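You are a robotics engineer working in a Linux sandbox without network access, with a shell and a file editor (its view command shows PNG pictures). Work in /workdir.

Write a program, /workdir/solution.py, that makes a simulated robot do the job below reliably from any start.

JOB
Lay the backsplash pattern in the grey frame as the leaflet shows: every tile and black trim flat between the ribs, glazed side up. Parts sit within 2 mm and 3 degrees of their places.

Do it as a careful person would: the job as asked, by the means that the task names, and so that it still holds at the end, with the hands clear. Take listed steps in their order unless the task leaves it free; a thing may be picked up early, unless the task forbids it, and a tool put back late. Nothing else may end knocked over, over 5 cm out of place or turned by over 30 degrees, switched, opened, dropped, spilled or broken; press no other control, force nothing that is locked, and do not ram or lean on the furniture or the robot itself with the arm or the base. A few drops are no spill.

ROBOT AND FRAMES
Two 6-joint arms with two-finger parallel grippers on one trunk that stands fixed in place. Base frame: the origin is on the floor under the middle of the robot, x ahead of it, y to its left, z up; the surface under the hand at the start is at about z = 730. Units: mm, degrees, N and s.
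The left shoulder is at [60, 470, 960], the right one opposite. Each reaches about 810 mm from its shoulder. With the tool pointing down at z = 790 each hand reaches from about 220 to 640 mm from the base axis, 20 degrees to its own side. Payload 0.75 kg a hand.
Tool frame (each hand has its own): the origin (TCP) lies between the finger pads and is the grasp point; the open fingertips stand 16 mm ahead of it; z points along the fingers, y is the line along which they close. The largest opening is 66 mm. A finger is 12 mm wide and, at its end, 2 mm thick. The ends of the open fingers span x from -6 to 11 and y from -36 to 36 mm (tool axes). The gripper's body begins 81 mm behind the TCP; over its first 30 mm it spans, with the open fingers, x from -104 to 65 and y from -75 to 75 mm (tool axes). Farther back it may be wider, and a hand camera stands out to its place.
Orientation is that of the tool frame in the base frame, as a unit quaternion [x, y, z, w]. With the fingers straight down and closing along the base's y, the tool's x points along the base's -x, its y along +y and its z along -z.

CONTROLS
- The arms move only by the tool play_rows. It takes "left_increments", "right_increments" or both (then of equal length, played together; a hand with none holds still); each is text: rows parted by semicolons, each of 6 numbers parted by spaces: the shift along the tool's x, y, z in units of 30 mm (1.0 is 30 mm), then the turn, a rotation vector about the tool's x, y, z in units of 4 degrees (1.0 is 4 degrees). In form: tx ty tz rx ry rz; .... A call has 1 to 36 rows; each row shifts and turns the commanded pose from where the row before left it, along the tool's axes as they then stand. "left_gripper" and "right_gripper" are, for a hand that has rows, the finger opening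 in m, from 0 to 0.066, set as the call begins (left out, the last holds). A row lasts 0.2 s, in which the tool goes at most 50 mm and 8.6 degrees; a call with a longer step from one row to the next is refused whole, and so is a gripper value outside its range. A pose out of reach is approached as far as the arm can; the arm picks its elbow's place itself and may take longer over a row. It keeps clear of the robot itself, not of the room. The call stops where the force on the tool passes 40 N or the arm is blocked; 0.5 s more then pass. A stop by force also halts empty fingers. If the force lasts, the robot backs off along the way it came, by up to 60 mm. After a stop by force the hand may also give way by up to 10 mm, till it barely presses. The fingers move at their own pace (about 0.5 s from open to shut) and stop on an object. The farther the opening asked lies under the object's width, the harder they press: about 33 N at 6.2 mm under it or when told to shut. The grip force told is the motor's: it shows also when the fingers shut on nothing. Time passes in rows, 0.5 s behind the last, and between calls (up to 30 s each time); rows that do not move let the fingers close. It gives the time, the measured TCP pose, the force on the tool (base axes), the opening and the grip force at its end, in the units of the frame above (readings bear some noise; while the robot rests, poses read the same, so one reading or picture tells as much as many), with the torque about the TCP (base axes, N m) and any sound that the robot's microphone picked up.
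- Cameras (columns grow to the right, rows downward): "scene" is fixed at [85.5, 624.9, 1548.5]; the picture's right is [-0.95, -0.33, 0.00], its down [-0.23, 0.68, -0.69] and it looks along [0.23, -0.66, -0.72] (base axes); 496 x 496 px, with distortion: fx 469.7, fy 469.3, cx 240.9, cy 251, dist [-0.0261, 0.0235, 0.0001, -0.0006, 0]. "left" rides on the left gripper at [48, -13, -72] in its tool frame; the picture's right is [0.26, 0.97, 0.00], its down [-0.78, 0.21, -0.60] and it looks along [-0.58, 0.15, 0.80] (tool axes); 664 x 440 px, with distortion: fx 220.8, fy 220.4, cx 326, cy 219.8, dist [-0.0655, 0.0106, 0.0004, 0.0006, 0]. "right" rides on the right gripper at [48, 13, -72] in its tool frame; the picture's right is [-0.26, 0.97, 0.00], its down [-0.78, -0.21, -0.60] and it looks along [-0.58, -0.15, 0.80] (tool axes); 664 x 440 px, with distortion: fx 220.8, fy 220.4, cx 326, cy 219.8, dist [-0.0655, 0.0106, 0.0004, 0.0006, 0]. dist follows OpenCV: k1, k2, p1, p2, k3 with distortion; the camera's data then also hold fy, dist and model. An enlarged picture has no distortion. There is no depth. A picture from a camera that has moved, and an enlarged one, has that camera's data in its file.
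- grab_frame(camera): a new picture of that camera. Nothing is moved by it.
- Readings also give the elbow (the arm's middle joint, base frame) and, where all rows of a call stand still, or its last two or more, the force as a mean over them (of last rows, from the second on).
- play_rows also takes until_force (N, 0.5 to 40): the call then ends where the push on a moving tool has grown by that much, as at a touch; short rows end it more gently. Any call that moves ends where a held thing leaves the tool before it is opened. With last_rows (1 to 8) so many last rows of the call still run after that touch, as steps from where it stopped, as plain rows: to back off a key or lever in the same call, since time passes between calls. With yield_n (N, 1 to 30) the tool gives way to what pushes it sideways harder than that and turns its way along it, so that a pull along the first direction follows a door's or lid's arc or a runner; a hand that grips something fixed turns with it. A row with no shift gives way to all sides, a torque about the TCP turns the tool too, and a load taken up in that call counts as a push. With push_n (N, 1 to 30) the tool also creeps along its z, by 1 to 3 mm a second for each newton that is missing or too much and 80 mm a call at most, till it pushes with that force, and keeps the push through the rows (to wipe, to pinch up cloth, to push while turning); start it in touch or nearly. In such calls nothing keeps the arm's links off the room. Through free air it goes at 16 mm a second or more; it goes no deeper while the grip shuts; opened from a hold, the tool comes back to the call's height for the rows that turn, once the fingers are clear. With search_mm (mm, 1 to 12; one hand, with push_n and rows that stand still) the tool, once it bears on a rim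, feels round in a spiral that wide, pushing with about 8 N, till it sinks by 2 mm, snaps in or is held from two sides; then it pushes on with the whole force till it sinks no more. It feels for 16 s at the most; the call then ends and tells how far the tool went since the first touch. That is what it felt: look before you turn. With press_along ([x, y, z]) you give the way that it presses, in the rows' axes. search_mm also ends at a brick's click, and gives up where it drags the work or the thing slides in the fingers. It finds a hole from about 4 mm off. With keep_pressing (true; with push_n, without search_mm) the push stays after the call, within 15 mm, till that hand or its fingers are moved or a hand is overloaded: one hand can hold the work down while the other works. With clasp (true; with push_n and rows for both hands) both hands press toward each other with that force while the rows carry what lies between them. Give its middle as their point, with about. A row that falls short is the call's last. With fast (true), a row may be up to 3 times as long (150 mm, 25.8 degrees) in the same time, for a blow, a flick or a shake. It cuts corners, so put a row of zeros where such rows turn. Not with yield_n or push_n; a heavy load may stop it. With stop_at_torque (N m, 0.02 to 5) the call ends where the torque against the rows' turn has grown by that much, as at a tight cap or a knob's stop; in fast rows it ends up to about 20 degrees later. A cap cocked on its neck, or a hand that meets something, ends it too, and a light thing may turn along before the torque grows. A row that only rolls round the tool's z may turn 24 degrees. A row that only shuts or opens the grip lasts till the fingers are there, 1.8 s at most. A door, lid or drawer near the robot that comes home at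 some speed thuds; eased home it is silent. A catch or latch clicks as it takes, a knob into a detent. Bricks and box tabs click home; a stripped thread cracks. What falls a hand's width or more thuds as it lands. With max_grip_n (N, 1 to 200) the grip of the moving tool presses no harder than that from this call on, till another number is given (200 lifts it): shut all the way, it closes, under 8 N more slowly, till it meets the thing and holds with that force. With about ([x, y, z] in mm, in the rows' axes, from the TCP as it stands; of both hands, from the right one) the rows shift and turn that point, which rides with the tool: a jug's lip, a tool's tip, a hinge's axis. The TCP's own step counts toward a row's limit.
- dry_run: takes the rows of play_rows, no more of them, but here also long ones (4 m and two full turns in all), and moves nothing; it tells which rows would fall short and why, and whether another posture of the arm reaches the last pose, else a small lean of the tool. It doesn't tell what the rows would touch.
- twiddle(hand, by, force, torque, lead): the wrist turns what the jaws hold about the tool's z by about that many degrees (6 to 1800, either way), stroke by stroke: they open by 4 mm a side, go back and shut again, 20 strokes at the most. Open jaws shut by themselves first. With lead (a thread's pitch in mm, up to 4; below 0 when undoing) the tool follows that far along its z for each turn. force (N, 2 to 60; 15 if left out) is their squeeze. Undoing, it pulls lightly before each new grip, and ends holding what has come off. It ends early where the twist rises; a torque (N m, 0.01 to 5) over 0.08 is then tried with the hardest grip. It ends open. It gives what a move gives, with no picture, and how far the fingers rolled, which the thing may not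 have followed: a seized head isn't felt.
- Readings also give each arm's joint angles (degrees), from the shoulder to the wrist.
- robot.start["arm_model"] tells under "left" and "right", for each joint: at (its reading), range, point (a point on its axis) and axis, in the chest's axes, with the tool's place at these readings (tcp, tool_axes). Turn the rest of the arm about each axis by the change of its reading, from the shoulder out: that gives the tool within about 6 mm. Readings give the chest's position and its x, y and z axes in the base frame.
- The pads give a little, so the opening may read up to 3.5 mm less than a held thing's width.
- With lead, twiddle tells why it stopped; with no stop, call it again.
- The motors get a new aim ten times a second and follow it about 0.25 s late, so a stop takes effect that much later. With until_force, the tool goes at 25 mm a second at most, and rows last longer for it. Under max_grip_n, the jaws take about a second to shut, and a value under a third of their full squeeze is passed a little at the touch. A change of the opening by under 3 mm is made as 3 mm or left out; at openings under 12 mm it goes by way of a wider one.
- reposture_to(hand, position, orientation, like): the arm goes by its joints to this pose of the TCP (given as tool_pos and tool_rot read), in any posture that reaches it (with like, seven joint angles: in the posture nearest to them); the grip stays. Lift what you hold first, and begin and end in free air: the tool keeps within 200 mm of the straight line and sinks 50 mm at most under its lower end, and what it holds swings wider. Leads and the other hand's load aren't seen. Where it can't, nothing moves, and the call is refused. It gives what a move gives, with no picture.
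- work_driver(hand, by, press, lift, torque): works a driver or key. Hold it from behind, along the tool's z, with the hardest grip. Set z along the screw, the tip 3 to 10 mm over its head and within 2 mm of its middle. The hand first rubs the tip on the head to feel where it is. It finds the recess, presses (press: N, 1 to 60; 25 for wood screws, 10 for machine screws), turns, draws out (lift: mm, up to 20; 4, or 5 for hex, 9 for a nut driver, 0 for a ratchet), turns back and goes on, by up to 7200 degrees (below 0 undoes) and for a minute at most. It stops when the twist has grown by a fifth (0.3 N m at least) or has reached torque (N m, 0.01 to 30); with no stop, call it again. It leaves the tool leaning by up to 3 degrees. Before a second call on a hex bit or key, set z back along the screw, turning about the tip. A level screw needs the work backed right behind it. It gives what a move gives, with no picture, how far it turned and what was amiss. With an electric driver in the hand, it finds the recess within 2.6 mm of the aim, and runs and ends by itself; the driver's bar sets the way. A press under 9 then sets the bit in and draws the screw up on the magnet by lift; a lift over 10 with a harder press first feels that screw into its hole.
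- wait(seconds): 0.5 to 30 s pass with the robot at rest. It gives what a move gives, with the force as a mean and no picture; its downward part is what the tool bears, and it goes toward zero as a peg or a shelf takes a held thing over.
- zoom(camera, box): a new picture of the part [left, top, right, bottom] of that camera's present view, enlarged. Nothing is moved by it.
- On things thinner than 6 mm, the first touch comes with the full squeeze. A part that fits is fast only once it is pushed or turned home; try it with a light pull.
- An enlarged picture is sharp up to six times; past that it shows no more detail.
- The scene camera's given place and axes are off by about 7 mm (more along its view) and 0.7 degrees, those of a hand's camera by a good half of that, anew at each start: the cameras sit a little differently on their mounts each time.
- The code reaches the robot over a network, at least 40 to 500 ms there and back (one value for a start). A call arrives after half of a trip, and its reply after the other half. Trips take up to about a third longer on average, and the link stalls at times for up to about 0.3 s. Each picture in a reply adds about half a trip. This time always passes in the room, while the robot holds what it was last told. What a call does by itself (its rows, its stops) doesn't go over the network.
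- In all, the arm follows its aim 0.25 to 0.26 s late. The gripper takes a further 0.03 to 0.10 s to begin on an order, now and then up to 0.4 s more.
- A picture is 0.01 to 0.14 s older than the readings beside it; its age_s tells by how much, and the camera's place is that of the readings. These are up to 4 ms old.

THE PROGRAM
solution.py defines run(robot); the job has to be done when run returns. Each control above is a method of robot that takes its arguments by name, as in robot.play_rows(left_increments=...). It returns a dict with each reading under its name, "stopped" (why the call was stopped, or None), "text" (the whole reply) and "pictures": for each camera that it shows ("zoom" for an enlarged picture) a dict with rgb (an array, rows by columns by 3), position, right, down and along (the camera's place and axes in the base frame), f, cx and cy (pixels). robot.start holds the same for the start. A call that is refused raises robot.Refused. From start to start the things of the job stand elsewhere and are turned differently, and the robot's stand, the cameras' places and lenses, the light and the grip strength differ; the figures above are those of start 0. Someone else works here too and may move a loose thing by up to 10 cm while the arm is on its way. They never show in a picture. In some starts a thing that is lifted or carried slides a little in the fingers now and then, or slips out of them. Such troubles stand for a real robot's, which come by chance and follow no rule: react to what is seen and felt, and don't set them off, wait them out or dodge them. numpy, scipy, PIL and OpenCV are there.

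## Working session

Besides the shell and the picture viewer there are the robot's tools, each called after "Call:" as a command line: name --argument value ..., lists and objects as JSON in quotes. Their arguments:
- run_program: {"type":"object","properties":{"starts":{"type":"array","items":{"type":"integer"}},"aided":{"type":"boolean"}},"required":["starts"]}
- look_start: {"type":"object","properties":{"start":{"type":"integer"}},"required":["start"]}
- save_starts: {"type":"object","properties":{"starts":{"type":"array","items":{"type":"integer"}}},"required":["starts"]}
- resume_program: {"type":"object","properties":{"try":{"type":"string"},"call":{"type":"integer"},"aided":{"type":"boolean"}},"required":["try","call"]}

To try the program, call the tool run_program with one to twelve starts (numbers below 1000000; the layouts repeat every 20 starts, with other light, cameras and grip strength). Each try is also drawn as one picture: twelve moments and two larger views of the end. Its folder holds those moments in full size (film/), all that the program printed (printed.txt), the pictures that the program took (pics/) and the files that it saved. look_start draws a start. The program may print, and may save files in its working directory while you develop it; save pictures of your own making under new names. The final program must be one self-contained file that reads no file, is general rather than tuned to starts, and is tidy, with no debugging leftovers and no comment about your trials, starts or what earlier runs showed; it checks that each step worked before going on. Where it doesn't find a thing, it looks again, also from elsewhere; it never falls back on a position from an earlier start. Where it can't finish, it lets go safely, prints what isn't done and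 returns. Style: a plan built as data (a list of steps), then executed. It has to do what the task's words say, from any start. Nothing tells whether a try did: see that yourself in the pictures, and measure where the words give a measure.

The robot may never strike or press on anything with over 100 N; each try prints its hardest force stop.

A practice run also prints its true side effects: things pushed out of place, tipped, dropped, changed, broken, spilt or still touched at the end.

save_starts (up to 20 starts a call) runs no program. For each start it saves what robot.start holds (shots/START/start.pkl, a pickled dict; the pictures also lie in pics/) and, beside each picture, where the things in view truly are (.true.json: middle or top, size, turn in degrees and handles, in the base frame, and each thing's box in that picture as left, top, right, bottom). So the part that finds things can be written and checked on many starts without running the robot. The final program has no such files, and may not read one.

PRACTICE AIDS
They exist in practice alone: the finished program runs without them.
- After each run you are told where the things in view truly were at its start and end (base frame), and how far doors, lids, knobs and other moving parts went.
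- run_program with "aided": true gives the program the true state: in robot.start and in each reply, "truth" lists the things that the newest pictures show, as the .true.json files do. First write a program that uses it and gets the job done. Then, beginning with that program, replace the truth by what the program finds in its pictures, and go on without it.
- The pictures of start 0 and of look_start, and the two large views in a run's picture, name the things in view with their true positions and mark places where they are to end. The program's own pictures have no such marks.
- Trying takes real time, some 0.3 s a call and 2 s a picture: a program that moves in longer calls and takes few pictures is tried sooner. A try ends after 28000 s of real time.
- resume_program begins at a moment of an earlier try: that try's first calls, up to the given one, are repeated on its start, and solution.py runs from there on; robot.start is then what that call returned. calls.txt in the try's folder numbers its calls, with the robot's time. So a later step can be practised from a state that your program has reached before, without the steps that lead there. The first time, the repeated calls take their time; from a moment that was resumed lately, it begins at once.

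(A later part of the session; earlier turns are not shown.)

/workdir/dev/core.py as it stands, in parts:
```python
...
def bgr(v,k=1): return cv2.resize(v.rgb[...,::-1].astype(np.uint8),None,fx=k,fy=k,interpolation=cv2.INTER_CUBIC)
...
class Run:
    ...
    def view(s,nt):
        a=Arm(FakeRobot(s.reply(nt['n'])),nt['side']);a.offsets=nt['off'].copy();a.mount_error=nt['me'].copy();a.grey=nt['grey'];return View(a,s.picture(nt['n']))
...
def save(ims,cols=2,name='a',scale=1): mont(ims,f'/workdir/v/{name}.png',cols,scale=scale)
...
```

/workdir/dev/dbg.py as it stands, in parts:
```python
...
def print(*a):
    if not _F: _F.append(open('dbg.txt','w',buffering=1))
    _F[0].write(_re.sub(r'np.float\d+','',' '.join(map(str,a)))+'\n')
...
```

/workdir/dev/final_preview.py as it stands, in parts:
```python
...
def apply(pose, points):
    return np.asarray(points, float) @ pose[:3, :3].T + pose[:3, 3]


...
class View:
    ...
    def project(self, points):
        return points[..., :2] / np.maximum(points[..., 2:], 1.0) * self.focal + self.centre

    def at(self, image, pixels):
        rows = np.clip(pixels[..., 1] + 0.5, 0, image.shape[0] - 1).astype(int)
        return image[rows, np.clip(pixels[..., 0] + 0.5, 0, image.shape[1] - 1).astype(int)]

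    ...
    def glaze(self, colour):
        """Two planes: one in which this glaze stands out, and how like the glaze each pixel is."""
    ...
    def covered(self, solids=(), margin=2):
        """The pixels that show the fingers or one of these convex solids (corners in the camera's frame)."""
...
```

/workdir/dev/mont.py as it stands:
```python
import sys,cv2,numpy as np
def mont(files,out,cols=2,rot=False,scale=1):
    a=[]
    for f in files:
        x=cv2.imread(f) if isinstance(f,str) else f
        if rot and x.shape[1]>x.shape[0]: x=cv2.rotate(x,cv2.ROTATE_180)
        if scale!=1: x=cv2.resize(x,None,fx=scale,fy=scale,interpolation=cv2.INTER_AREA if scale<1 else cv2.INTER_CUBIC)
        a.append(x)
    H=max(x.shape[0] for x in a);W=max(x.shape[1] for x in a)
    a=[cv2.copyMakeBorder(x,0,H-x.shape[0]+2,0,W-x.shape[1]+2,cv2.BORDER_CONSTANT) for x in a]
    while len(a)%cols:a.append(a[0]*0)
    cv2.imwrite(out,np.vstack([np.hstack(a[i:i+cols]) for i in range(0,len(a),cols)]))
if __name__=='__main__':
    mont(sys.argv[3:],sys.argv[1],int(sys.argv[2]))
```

```bash
cd /workdir/dev; cat > q113.py <<'E'
from core import *
ims=[]
for st,spans in ((2094,((60,92,(483,109,771)),(390,427,(457,123,771)),(165,176,(456,-20,771)))),(2091,((58,68,(488,139,771)),(182,191,(419,-4,771))))):
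  r=Run(44,st)
  for a,b,p in spans:
    for nt in r.notes:
        if a<nt['n']<b:
            v=r.view(nt);X=apply(v.from_base,[np.add(p,(dx,dy,0)) for dx in(-8,0,8) for dy in (-8,0,8)]);u=v.project(X)
            if v.at(v.covered(),u).any(): continue
            B=apply(v.from_base,[(x,y,742) for x in (380,450,520) for y in (-200,-130,215,240)]);ub=v.project(B);ub=ub[~v.at(v.covered(),ub)]
            print(st,nt['n'],nt['side'],np.median(v.at(v.hues,u),0).round(3)*100,np.median(v.at(v.rgb,u),0).round(),'like',v.at(v.glaze('clay')[...,1],u).mean().round(2),'board',np.median(v.at(v.hues,ub),0)*100 if len(ub) else '',nt['grey'])
            if st==2094 and len(ims)<4: ims.append(bgr(v))
save(ims,2)
E
python3 q113.py
```

```text
2094 63 left [ 53.8   0.9 -12.7] [175. 131.  91.] like 0.49 board [ 39.51   1.93 -44.78] [152.14 148.26 137.86]
2094 65 left [ 54.5   0.7 -15.4] [170. 127.  88.] like 0.51 board [ 40.23   3.03 -29.78] [152.14 148.26 137.86]
2094 67 left [53.3  0.8 -0.3] [199. 149. 104.] like 0.5 board [ 39.71   2.62 -44.08] [152.14 148.26 137.86]
2094 69 left [ 54.3   0.9 -13.5] [175. 131.  90.] like 0.49 board [ 40.7    2.25 -48.99] [152.14 148.26 137.86]
2094 71 left [53.9  0.8 -9.8] [181. 134.  93.] like 0.5 board [ 40.25   2.05 -50.26] [152.14 148.26 137.86]
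2094 73 left [53.9  0.8 -6.7] [187. 139.  96.] like 0.5 board [ 44.4    2.66 -40.73] [152.14 148.26 137.86]
2094 75 left [53.7  0.9 -7.5] [185. 138.  96.] like 0.49 board [ 40.33   1.9  -41.52] [152.14 148.26 137.86]
2094 77 left [ 53.7   0.9 -11.3] [178. 133.  92.] like 0.49 board [ 40.45   3.5  -27.18] [152.14 148.26 137.86]
2094 79 left [54.3  0.9 -5. ] [190. 141.  98.] like 0.5 board [ 41.6    2.85 -32.61] [152.14 148.26 137.86]
2094 83 left [54.   0.9 -9.6] [182. 135.  93.] like 0.5 board [ 41.23   2.58 -32.62] [152.14 148.26 137.86]
2094 86 right [ 64.8  -3.3 -26.5] [155. 105.  73.] like 0.84 board [ 39.46   1.11 -21.18] [144.11 142.4  134.93]
2094 89 left [54.5  0.7 -7.2] [186. 138.  96.] like 0.51 board [ 29.2    2.08 -23.46] [152.14 148.26 137.86]
2094 91 left [ 55.9   0.6 -20.3] [163. 120.  82.] like 0.54 board [ 22.69   1.68 -52.  ] [152.14 148.26 137.86]
2094 392 left [53.2  1.  -9.8] [180. 135.  94.] like 0.48 board [ 39.78   2.79 -24.7 ] [152.14 148.26 137.86]
2094 394 left [52.6  0.9 -7.2] [184. 138.  97.] like 0.49 board [ 38.64   2.23 -34.42] [152.14 148.26 137.86]
2094 396 left [52.6  1.  -6. ] [187. 141.  98.] like 0.48 board [ 40.34   2.44 -38.97] [152.14 148.26 137.86]
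2094 398 left [ 53.1   1.  -19. ] [164. 122.  85.] like 0.5 board [ 40.97   2.07 -56.48] [152.14 148.26 137.86]
2094 402 left [52.8  1.  -3.8] [191. 144. 100.] like 0.48 board [ 39.65   2.9  -18.69] [152.14 148.26 137.86]
2094 404 left [52.8  0.8 -4.4] [190. 142.  99.] like 0.5 board [ 40.6    2.99 -32.75] [152.14 148.26 137.86]
2094 406 left [52.9  0.8 -1.3] [197. 147. 103.] like 0.49 board [ 41.47   1.57 -38.79] [152.14 148.26 137.86]
2094 408 left [52.8  1.1 -6.8] [185. 139.  97.] like 0.48 board [ 41.19   3.15 -23.68] [152.14 148.26 137.86]
2094 412 left [52.8  1.  -7.9] [184. 138.  96.] like 0.48 board [ 40.21   3.48 -25.07] [152.14 148.26 137.86]
2094 421 right [ 62.3  -2.6 -21.3] [161. 111.  79.] like 0.75 board [ 39.78   1.22 -30.72] [144.11 142.4  134.93]
2094 424 left [52.7  0.7 -6.1] [187. 140.  98.] like 0.51 board [ 39.94   2.86 -31.76] [152.14 148.26 137.86]
2094 426 left [54.6  0.6 -5.3] [191. 141.  98.] like 0.54 board [ 23.44   1.2  -31.07] [152.14 148.26 137.86]
2094 168 left [51.9  1.1 -5.7] [187. 141.  99.] like 0.47 board [ 40.79   2.23 -40.94] [152.14 148.26 137.86]
2094 171 right [57.4 -0.5 -4.2] [185. 136.  95.] like 0.6 board [ 39.11   0.59 -36.93] [144.11 142.4  134.93]
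2094 173 right [58.3 -0.7 -5.5] [184. 134.  94.] like 0.65 board [  2.33  -1.11 -64.87] [144.11 142.4  134.93]
2094 175 right [ 63.6  -2.5 -24. ] [156. 108.  75.] like 0.76 board [ 10.8   -0.75 -82.59] [144.11 142.4  134.93]
2091 61 left [56.6 -1.7 -2.3] [200. 149. 111.] like 0.69 board [ -0.85  -0.5  -21.46] [152.07 154.2  153.11]
2091 63 left [ 56.5  -1.7 -10. ] [185. 138. 103.] like 0.7 board [  0.02  -0.24 -25.91] [152.07 154.2  153.11]
2091 65 left [ 56.6  -1.6 -10.1] [184. 138. 104.] like 0.7 board [ -2.34  -0.4  -24.87] [152.07 154.2  153.11]
2091 67 left [ 57.4  -2.1 -15.8] [174. 128.  96.] like 0.77 board [  1.01   0.19 -42.72] [152.07 154.2  153.11]
2091 183 left [56.4 -1.6 -9. ] [186. 139. 104.] like 0.69 board [ -1.17  -0.55 -24.88] [152.07 154.2  153.11]
2091 186 right [ 64.2  -3.9 -16.5] [166. 114.  83.] like 0.88 board [  0.34   0.26 -15.63] [139.49 139.1  136.19]
2091 188 right [ 64.8  -3.9 -25.6] [153. 103.  75.] like 0.89 board [  3.33  -0.58 -36.51] [139.49 139.1  136.19]
2091 190 right [ 62.9  -3.5 -20.3] [157. 109.  79.] like 0.82 board [  1.27  -2.55 -71.28] [139.49 139.1  136.19]
```

View /workdir/v/a.png

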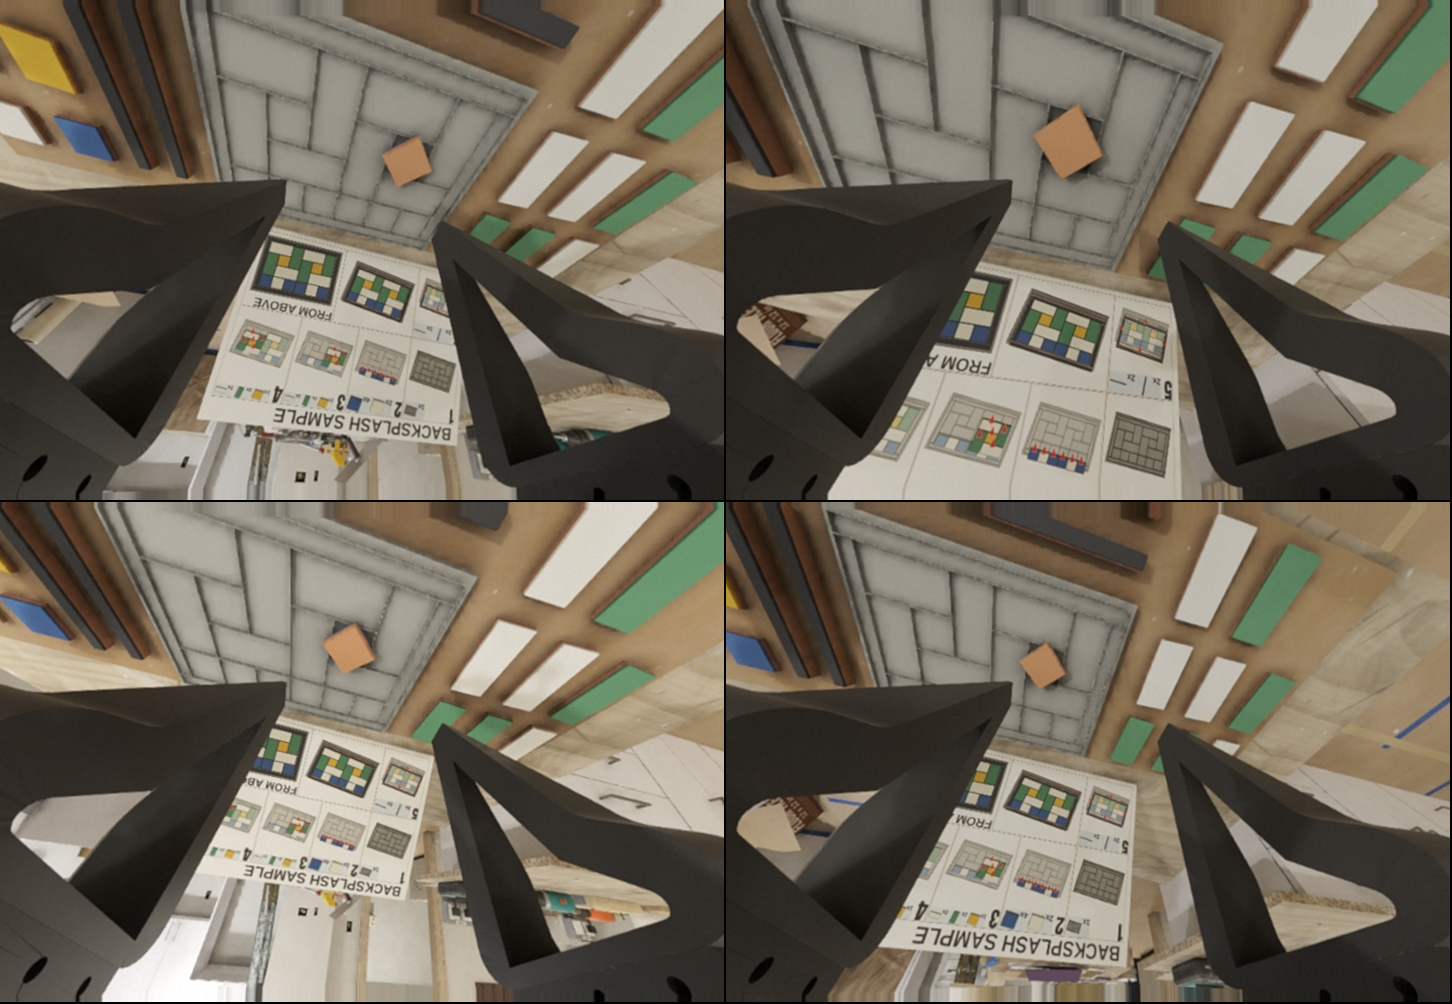

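```bash
cd /workdir/dev; wc -l src/*; cat src/70_hand.py
```

```text
    18 src/00_head.py
    72 src/10_geom.py
    62 src/15_job.py
   225 src/20_arm.py
   279 src/30_view.py
    30 src/40_world.py
   267 src/45_parts.py
   117 src/47_frame.py
   436 src/50_plan.py
   231 src/60_cell.py
   306 src/70_hand.py
    65 src/80_run.py
  2108 total

# ---------------------------------------------------------------- handling

class Hand:
    """An arm at work on one step toward filling a place."""

    def __init__(self, cell, step, place, failures):
        self.cell, self.step, self.part, self.place, self.failures = cell, step, step.part, place, failures
        self.arm = cell.use(step.arm.side)
        self.frame, self.origin, self.in_tool = cell.frame, None, None

    def work(self):
        part = self.part
        if not part.stray and (part.is_trim or self.step.action == "shove"):
            self.cell.inspect(part, spread(10, 8, 1, 0.1, 0.1, 3), self.arm.side, slants=(0,))
        part.pose = part.pose @ motion(rz=self.step.turn)
        part.fallen *= -1 if self.step.turn == 180 else 1
        getattr(self, self.step.action)()

    @property
    def holds(self):
        return abs(self.arm.opening - (self.part.size[1] - 1)) < 2.5 + abs(self.step.grip.roll) / 8

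    def tool_for(self, pose):
        return pose @ inv(self.in_tool)

    def grasp(self, height=0.0):
        return self.part.pose @ motion(z=height) @ self.step.grip.tool

    def follow(self):
        if self.in_tool is not None:
            self.part.pose = self.arm.pose @ self.in_tool

    def move(self, *waypoints, **options):
        stopped = self.arm.move(*waypoints, **options)
        self.follow()
        if stopped:
            raise Failure(f"the {self.arm.side} arm stopped: {stopped}")

    def carry(self, goal):
        """Carries the part just above all that lies on the board, and short of the leaflet."""
        tops = [apply(other.pose, other.corners())[:, 2].max() for other in self.cell.others(self.part)]
        load = np.vstack([apply(self.in_tool, self.part.corners()), HAND_UNDERSIDE])
        farthest = max(self.cell.board[0, 3], self.cell.frame[0, 3]) + BOARD_AHEAD
        try:
            self.cell.travel(self.arm, goal, height=max(tops) + CARRY_CLEARANCE, load=load, farthest=farthest)
        finally:
            self.follow()

    def fit(self, view, pose, doubt, **otherwise):
        """The pose in the camera of the part, which lies in the hand's shadow."""
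        part = replace(self.part, **otherwise)
        if part.face == "white":
            view = view.brightened(apply(pose, part.grid(-8)))
        return fit_part(view, part, pose, doubt, self.cell.others(self.part))

    def approach(self):
        """Comes down toward the part, measuring it on the way. A trim is too narrow to show how far away it is, so
        the frame beside it is measured too."""
        cell, part = self.cell, self.part
        cell.travel(self.arm, self.grasp(PICK_HOVER), opening=max(self.step.grip.opening, part.size[1] + 8))
        for height, shift in ((PICK_HOVER, 8), (12, 3)):
            if height < PICK_HOVER:
                self.move(self.grasp(height))
            view = cell.look(self.arm, "pick")
            if part.is_trim or part.stray:
                cell.see_frame(view)
            tip = 0.7 + part.stray
            doubt = spread(3, shift, 0.6, 0.1, 0.15, 2) if part.is_trim else spread(shift, shift, 3, tip, tip, 3)
            fit = self.fit(view, view.from_base @ part.pose, doubt)
            say("part", fit.agreeing, fit.visible, "moved", twist(inv(view.from_base @ part.pose) @ fit.pose), fit.information[0, 0].round())  # DEV
            if fit.support > 0.55 and fit.agreeing >= 20:
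                part.pose = inv(view.from_base) @ fit.pose
            elif height == PICK_HOVER or fit.visible > 40:
                raise Failure("the part is no longer where it was seen")

    def come_down(self):
        self.part.stray = True
        self.arm.settle(self.grasp(), (2.5, 1.2, 2.0))
        say("grasp miss", twist(inv(self.grasp()) @ self.arm.pose))  # DEV
        if not self.arm.is_at(self.grasp(), (5.0, 2.5, 4.0)):
            self.failures[self.arm.side, self.step.grip] += 1
            raise Failure("the fingers did not come down beside the part")

    def take_hold(self):
        """Notes how the part sits between the shut fingers, whose pads line it up."""
        held = inv(self.arm.pose) @ self.part.pose
        self.in_tool = motion(held[0, 3], 0, held[2, 3], ry=np.degrees(np.arctan2(-held[0, 2], -held[2, 2]))) @ DOWN

    def pick(self):
        arm = self.arm
        self.approach()
        self.come_down()
        arm.grip(0)
        if not self.holds:
            self.failures[arm.side, self.step.grip] += 1
            raise Failure("the fingers did not get hold of the part")
        self.take_hold()
        self.origin = arm.pose
        self.move(raised(arm.pose, 25))
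        self.see_held(self.cell.look(arm, "lifted"), spread(2, 0.7, 1.2, 1, 1.2, 1))

    def see_held(self, view, doubt):
        """Corrects how the part sits between the fingers. A tile has slid farther than the doubt allows only if that
        fits the picture clearly better."""
        pose = view.from_tool @ self.in_tool
        fit = self.fit(view, pose, spread(1, 0.7, 0.3, 0.7, 0.7, 0.7) if self.part.is_trim else doubt)
        if fit.support < 0.88 and not self.part.is_trim:
            slid = self.fit(view, pose, spread(2, 0.7, 4, 1, 4, 1))
            fit = slid if slid.agreeing > fit.agreeing + 0.12 * slid.visible else fit
        say("held", fit.agreeing, fit.visible, "moved", twist(inv(view.from_tool @ self.in_tool) @ fit.pose), self.arm.opening)  # DEV
        if fit.support > 0.5:
            self.in_tool = inv(view.from_tool) @ fit.pose
        self.follow()

    def look(self, tag="", at_part=True):
        """Measures the frame, and the held part in the same picture; false if the frame does not show in it."""
        if not self.holds:
            raise Failure("the part has left the fingers")
        view = self.cell.look(self.arm, tag)
        if at_part:
            self.see_held(view, spread(0.5, 0.4, 0.5, 0.4, 0.8, 0.4))
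        frame = self.cell.see_frame(view)
        self.frame = self.cell.frame if frame is None else frame
        self.follow()
        return frame is not None

    def release(self):
        self.arm.grip(self.part.size[1] + (10 if self.part.is_trim else 8))
        self.in_tool = None
        self.arm.move(raised(self.arm.pose, 35), step=12, learn=0)

    def let_go(self):
        """After a failure: puts back what is still held, and comes clear."""
        if self.in_tool is not None and self.holds:
            with suppress(Failure):
                self.carry(raised(self.origin, LAY_HOVER))
                self.move(self.origin, step=6, learn=0)
        if self.in_tool is None:
            self.arm.move(raised(self.arm.pose, 3), learn=0)
        self.release()

    def set_down(self, pose):
        """Lowers the held part until it stands at this pose, and lets go."""
        self.carry(raised(self.tool_for(pose), LAY_HOVER))
        self.look("rest")
        self.arm.settle(raised(self.tool_for(pose), 6), (3.0, 2.0, 1.5), tries=2)
        self.move(raised(self.tool_for(pose), -1.5), learn=0, step=3)
        self.release()
        self.part.pose = pose

    def put_down(self):
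        self.pick()
        self.set_down(self.step.target)

    def clear_away(self):
        rest, hemmed_in = self.step.target
        self.pick()
        self.set_down(rest)
        self.cell.look_for(hemmed_in)

    def stand_up(self):
        """Holds a fallen part out to the other hand, which takes it by its sides and puts it down glaze up."""
        cell, part, giver, (meeting, step) = self.cell, self.part, self.arm, self.step.target
        taker = step.arm
        self.pick()
        self.carry(shifted(giver.pose, MEETING + (40, 130 * SIDES[giver.side], -25) - giver.pose[:3, 3]))
        self.carry(self.tool_for(meeting))
        self.look("meeting")
        upright = part.pose @ by_glaze(part) @ motion(rz=step.turn)
        cell.travel(taker, upright @ step.grip.tool @ motion(z=-45), opening=step.grip.opening)
        view = cell.look(taker, "taker")
        cell.see_frame(view)
        if not part.is_trim:
            fit = self.fit(view, view.from_base @ upright, spread(5, 5, 4, 2, 2, 2), fallen=step.part.fallen)
            say("offered", fit.agreeing, fit.visible, twist(inv(view.from_base @ upright) @ fit.pose))  # DEV
            upright = inv(view.from_base) @ fit.pose if fit.support > 0.7 else upright
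        taker.move(upright @ step.grip.tool, step=8)
        say("taker miss", twist(inv(upright @ step.grip.tool) @ taker.pose), taker.adrift); cell.look(taker, "taking")  # DEV
        taker.grip(0)
        say("taker", taker.opening, giver.opening)  # DEV
        if abs(taker.opening - step.part.size[1]) > 3:
            taker.back_off(step.grip.opening)
            cell.use(giver.side)
            raise Failure("the other hand did not get hold of the part")
        giver.back_off(part.size[1] + 24)
        self.arm, self.step, part.pose, part.fallen = taker, step, upright, step.part.fallen
        self.take_hold()
        self.origin = self.tool_for(step.target)
        cell.use(taker.side)
        self.look("taken")
        self.set_down(step.target)

    def shove(self):
        """Pushes the part along with the fingertips, and looks where it has got to."""
        cell, arm, part, distance = self.cell, self.arm, self.part, self.step.target
        ahead = part.pose[:3, 0] * np.sign(distance)
        self.failures["shove"] += 1
        cell.travel(arm, self.grasp(PICK_HOVER), opening=self.step.grip.opening)
        cell.see_frame(cell.look(arm, "shove"))
        self.come_down()
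        end = shifted(self.grasp(), ahead * (abs(distance) + RUN_UP))
        self.move(shifted(end, -ahead * min(abs(distance), 12)), step=5, learn=0)
        self.move(end, step=2, learn=0)
        say("shoved", twist(inv(end) @ arm.pose)[:3], arm.lead)  # DEV
        self.move(shifted(arm.pose, -4 * ahead), shifted(arm.pose, (0, 0, 35) - 8 * ahead), step=8, learn=0)
        part.pose = shifted(part.pose, ahead * abs(distance)) @ motion(rz=-self.step.turn)
        seat = part.nearest_turn(cell.frame @ self.place.pose)
        if norm((part.pose - seat)[:3, 3]) < 12:
            part.pose = seat
            cell.check_seat(part, self.place, side=arm.side, along=abs(distance) / 6)
        else:
            cell.inspect(part, spread(10, 10, 3, 0.1 if part.is_trim else 4, 2, 8), arm.side)

    def tool_at(self, gap):
        return self.tool_for(self.frame @ self.step.target.pose(self.part, gap))

    def gap(self):
        """How far the part is from home in its corner of the ribs: along, across and above."""
        entry = self.step.target
        corner = entry.corner(self.part)
        edge = np.array([corner, corner * (-1, 1, 1)])
        gaps = (apply(inv(self.frame @ entry.seat) @ self.part.pose, edge) - edge) * (*-entry.toward, 1)
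        if self.part.is_trim:
            return gaps.mean(0) - (0, 0, self.part.size[0] / 2 * np.radians(entry.pitch))
        return np.array([gaps[0, 0], gaps[:, 1].max(), gaps[:, 2].min()])

    def land(self):
        """Lowers the part beside its corner of the ribs."""
        slack = self.step.target.slack
        self.arm.settle(self.tool_at((*slack, 9)), (1.5, 2.0, 0.8), tries=3)
        self.follow()
        say("gap above", self.gap())  # DEV
        self.move(self.tool_at((*slack, 0.5)), step=4, learn=0)
        self.look("landed", at_part=not self.part.is_trim)
        say("gap landed", self.gap(), twist(inv(self.frame @ self.step.target.pose(self.part, (0, 0, 0))) @ self.part.pose)[3:], self.arm.lead)  # DEV

    def insert_tile(self):
        """Lands a tile and slides it home in small steps, barely touching. True once a picture shows it there."""
        self.land()
        home, urge = np.array([0.5, 0.5, 2.2]), np.zeros(3)
        for _ in range(10):
            gap = self.gap()
            if gap[:2].min() < -3:
                return False
            if np.all(gap < home):
                self.look("seated")
                say("gap seated", self.gap())  # DEV
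                if np.all(self.gap() < home + 0.3) and self.gap()[:2].min() > -3:
                    return True
                continue
            apart = gap > home
            aim = np.where(apart, np.maximum(gap - 3, -0.7) - urge, np.clip(gap, -1.3, 0) - 0.2)
            aim[2] = min(0.8 - urge[2], max(gap[2], -1) + 0.5)
            if gap[2] > 4 and urge[2] < 2:
                aim[:2] = np.clip(gap[:2], 1.2, self.step.target.slack)
            self.move(self.tool_at(aim), step=3, learn=0)
            stuck = apart & (self.gap() > gap - 0.4)
            urge = np.where(stuck, np.minimum(urge + 0.8, 3.2), urge * apart / 2)
            home += 0.15 * stuck
            say("gap", self.gap(), "aimed", aim, twist(inv(self.frame @ self.step.target.pose(self.part, gap)) @ self.part.pose)[3:], self.arm.lead)  # DEV
        return False

    def insert_trim(self):
        """Lands a trim and draws it across, against the inner rib. True if it has sunk in there."""
        along = self.step.target.slack[0]
        self.move(self.tool_at((*self.step.target.slack, LAY_HOVER + 14)))
        self.land()
        for across, height in ((-3, -1), (-4.5, -2), (-6, -2)):
            self.move(self.tool_at((along, 2, height)), self.tool_at((along, across, height)), step=1.5, learn=0)
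            say("gap across", self.gap(), twist(inv(self.frame @ self.step.target.seat) @ self.part.pose), self.arm.lead)  # DEV
            home = -2.5 < self.gap()[1] < 2.2 and self.gap()[2] < 2.2
            if home:
                break
        self.arm.relax()
        return home

    def lookout(self):
        """The tool's pose above the place. A trim is held farther in, where it stands out against the tiles."""
        along, across = self.step.target.slack
        if not self.part.is_trim:
            return self.tool_at((along, across, LAY_HOVER))
        poses = [self.tool_at((along, inward, LAY_HOVER + 18)) for inward in (-40, -25, 0)]
        usable = (pose for pose in poses if self.arm.reaches(pose, 1) and clear_of_trunk(self.arm, pose, 14))
        return next(usable, poses[-1])

    def lay(self):
        """Puts the part into its place, lets go and looks how it lies."""
        cell, part, entry = self.cell, self.part, self.step.target
        self.pick()
        for attempt in range(2):
            if part.is_trim or not attempt:
                self.carry(self.lookout())
                if not self.look("hover"):
                    raise Failure("the frame is no longer where it was seen")
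            if self.insert_trim() if part.is_trim else self.insert_tile():
                break
        self.release()
        self.failures[self.arm.side, entry.direction] += 1
        self.failures["shove"] = 0
        if part.is_trim:
            part.pose = cell.frame @ replace(entry, roll=0).pose(part, (entry.slack[0], 0, 0))
            cell.check_seat(part, self.place, side=self.arm.side, along=4)
        else:
            part.pose = cell.frame @ entry.seat
            cell.check_seat(part, self.place, cell.look(self.arm, "laid"), self.arm.side)
```

```bash
cd /workdir/dev; cat src/80_run.py; cat e50.py; cat mk.sh; cat e40.py; cat grey.py
```

```text
# ---------------------------------------------------------------- the plan

def fill(cell, place):
    """Brings a part to this place, and starts afresh from whatever goes wrong on the way."""
    failures, trouble = Counter(), "it does not lie flat"
    while not cell.is_filled(place):
        failures["rounds"] += 1
        if failures["rounds"] > 16:
            raise Failure(trouble)
        step = Planner(list(cell.arms.values()), cell.frame, cell.board, cell.parts, failures).next_step(place)
        if step is None:
            failures["plan"] += 1
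            if failures["plan"] > 2:
                raise Failure(f"no part for the {place.name} is within reach")
            cell.look_for(*(part for part in cell.parts if part.kind == place.kind and not part.place))
            continue
        g = step.grip; say("STEP", place.name, step.action, step.arm.side, f"{g.lean}/{g.roll}/{g.offset}/{g.depth}", "call", cell.robot.n, (step.target.toward, step.target.roll, round(heading(step.target.seat)), step.target.slack[0]) if step.action == "lay" else step.target if step.action == "shove" else "")  # DEV
        hand = Hand(cell, step, place, failures)
        try:
            hand.work()
        except (Failure, cell.robot.Refused) as failure:
            trouble = str(failure)
            print(f"{place.name}: {trouble}")
            hand.let_go()
            cell.look_for(step.part)


def fill_outward(cell, places):
    """Fills a row from the robot's midline outward, so that the places hardest to reach have no neighbours yet."""
    for place in sorted(places, key=lambda place: abs((cell.frame @ place.pose)[1, 3])):
        fill(cell, place)


def check_pattern(cell):
    """Looks at every laid part once more, and lays again any that is out of its place."""
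    for place in PLACES:
        part = next(part for part in cell.parts if part.place == place)
        try:
            if cell.check_seat(part, place, None if part.is_trim else cell.look_at(part.pose[:3, 3], 140)):
                continue
        except Failure:
            cell.look_for(part)
        fill(cell, place)


PLAN = [("find the frame", Cell.calibrate, ()),
        ("find the parts", Cell.survey, ()),
        ("lay the far row of tiles", fill_outward, (LEAFLET[0],)),
        *((f"lay the {place.name}", fill, (place,)) for place in itertools.chain(*LEAFLET[1:])),
        ("check the pattern", check_pattern, ())]


def run(robot):
    cell = Cell(robot)
    for number, (name, action, arguments) in enumerate(PLAN):
        try:
            action(cell, *arguments)
            checkpoint(cell, number)  # DEV
        except (Failure, robot.Refused) as failure:
            print(f"Could not {name}: {failure}. Not done: {', '.join(step[0] for step in PLAN[number:])}.")
            break
    for arm in cell.arms.values():
        arm.travel(parking(arm.side))

def main(robot):
    cell=Cell(robot);cell.calibrate();cell.survey()
    rng=np.random.default_rng(int(robot.start['pictures']['left']['rgb'].sum()))
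    places=sorted(LEAFLET[0],key=lambda place:abs((cell.frame@place.pose)[1,3]))+PLACES[6:16]
    chosen=[places[k] for k in (0,1,6,7,8)]
    for place in chosen:
        loose=[p for p in cell.parts if p.kind==place.kind and not p.place];part=loose[rng.integers(len(loose))]
        part.fallen=1
        steps=Planner(list(cell.arms.values()),cell.frame,cell.board,cell.parts,Counter()).steps([part],place);part.fallen=0
        print('FLIP',place.name,len(steps),'call',robot.n)
        if steps:
            steps[0].target[1].part.fallen=1;hand=Hand(cell,steps[0],place,Counter())
            try: hand.work()
            except Failure as f: print('flip failed',f);hand.let_go()
            print('put at',twist(part.pose));cell.look_for(part)
            print([(x['centre'],x['tilt']) for x in next(l[2]['truth'] for l in robot.log[::-1] if l[2].get('truth')) if x['tilt']>5])
        try: fill(cell,place)
        except Failure as f: print('Could not',f)
    for arm in cell.arms.values(): arm.travel(parking(arm.side))
#!/bin/sh
# dev build: sources + harness + experiment
cd /workdir/dev; cat src/[0-9]*.py dbg.py "$@" > ../solution.py; python3 -c "import ast;ast.parse(open('../solution.py').read())"
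def main(robot):
    import pickle
    start=dict(robot.start)
    if 'left_tool_pos' not in start: start=dict(robot.wait(seconds=0.5))
    start['pictures']={h:robot.grab_frame(camera=h)['pictures'][h] for h in SIDES};robot.start=start
    cell=Cell(robot)
    for h,arm in cell.arms.items():
        arm.travel(parking(h));arm.reposture(parking(h));v=cell.look(arm)
        arm.mount_error=twist(camera_mount(h)@max([locate_fingers(v,l) for l in (85,125)],key=lambda f:f.support).pose)
        arm.grey=np.array(GREY[h],float)
    cell.calibration.frame_state[:2]=FRAME;cell.calibration.doubt_all(8);cell.board=cell.frame
    for pl in PLACES[:LAID]: cell.parts.append(Part(pl.colour,pl.shape,cell.frame@pl.pose,0,True,pl,pl.pose))
    for v in CALIBRATION_VIEWS: print(cell.calibrate_by(*v))
    cell.survey()
    for place in PLACES[LAID:LAID+COUNT]: fill(cell,place)
    for arm in cell.arms.values(): arm.travel(parking(arm.side))
from core import *
d=sys.argv[1];F=motion(*eval(sys.argv[2]),754);G={}
for h in SIDES:
    f=sorted(glob.glob(f'/workdir/runs/{d}/pics/*_{h}.png'))[2];p=json.load(open(f[:-4]+'.json'));p['rgb']=cv2.imread(f)[...,::-1].copy()
    v=View(Arm(FakeRobot(shot(0)),h),p);u=v.project(apply(v.from_base@F,FLOOR_SPOTS));G[h]=np.median(v.at(v.rgb,u[~v.at(v.covered(),u)]),0).round().tolist()
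print(f'GREY={G};FRAME={sys.argv[2]}')
```

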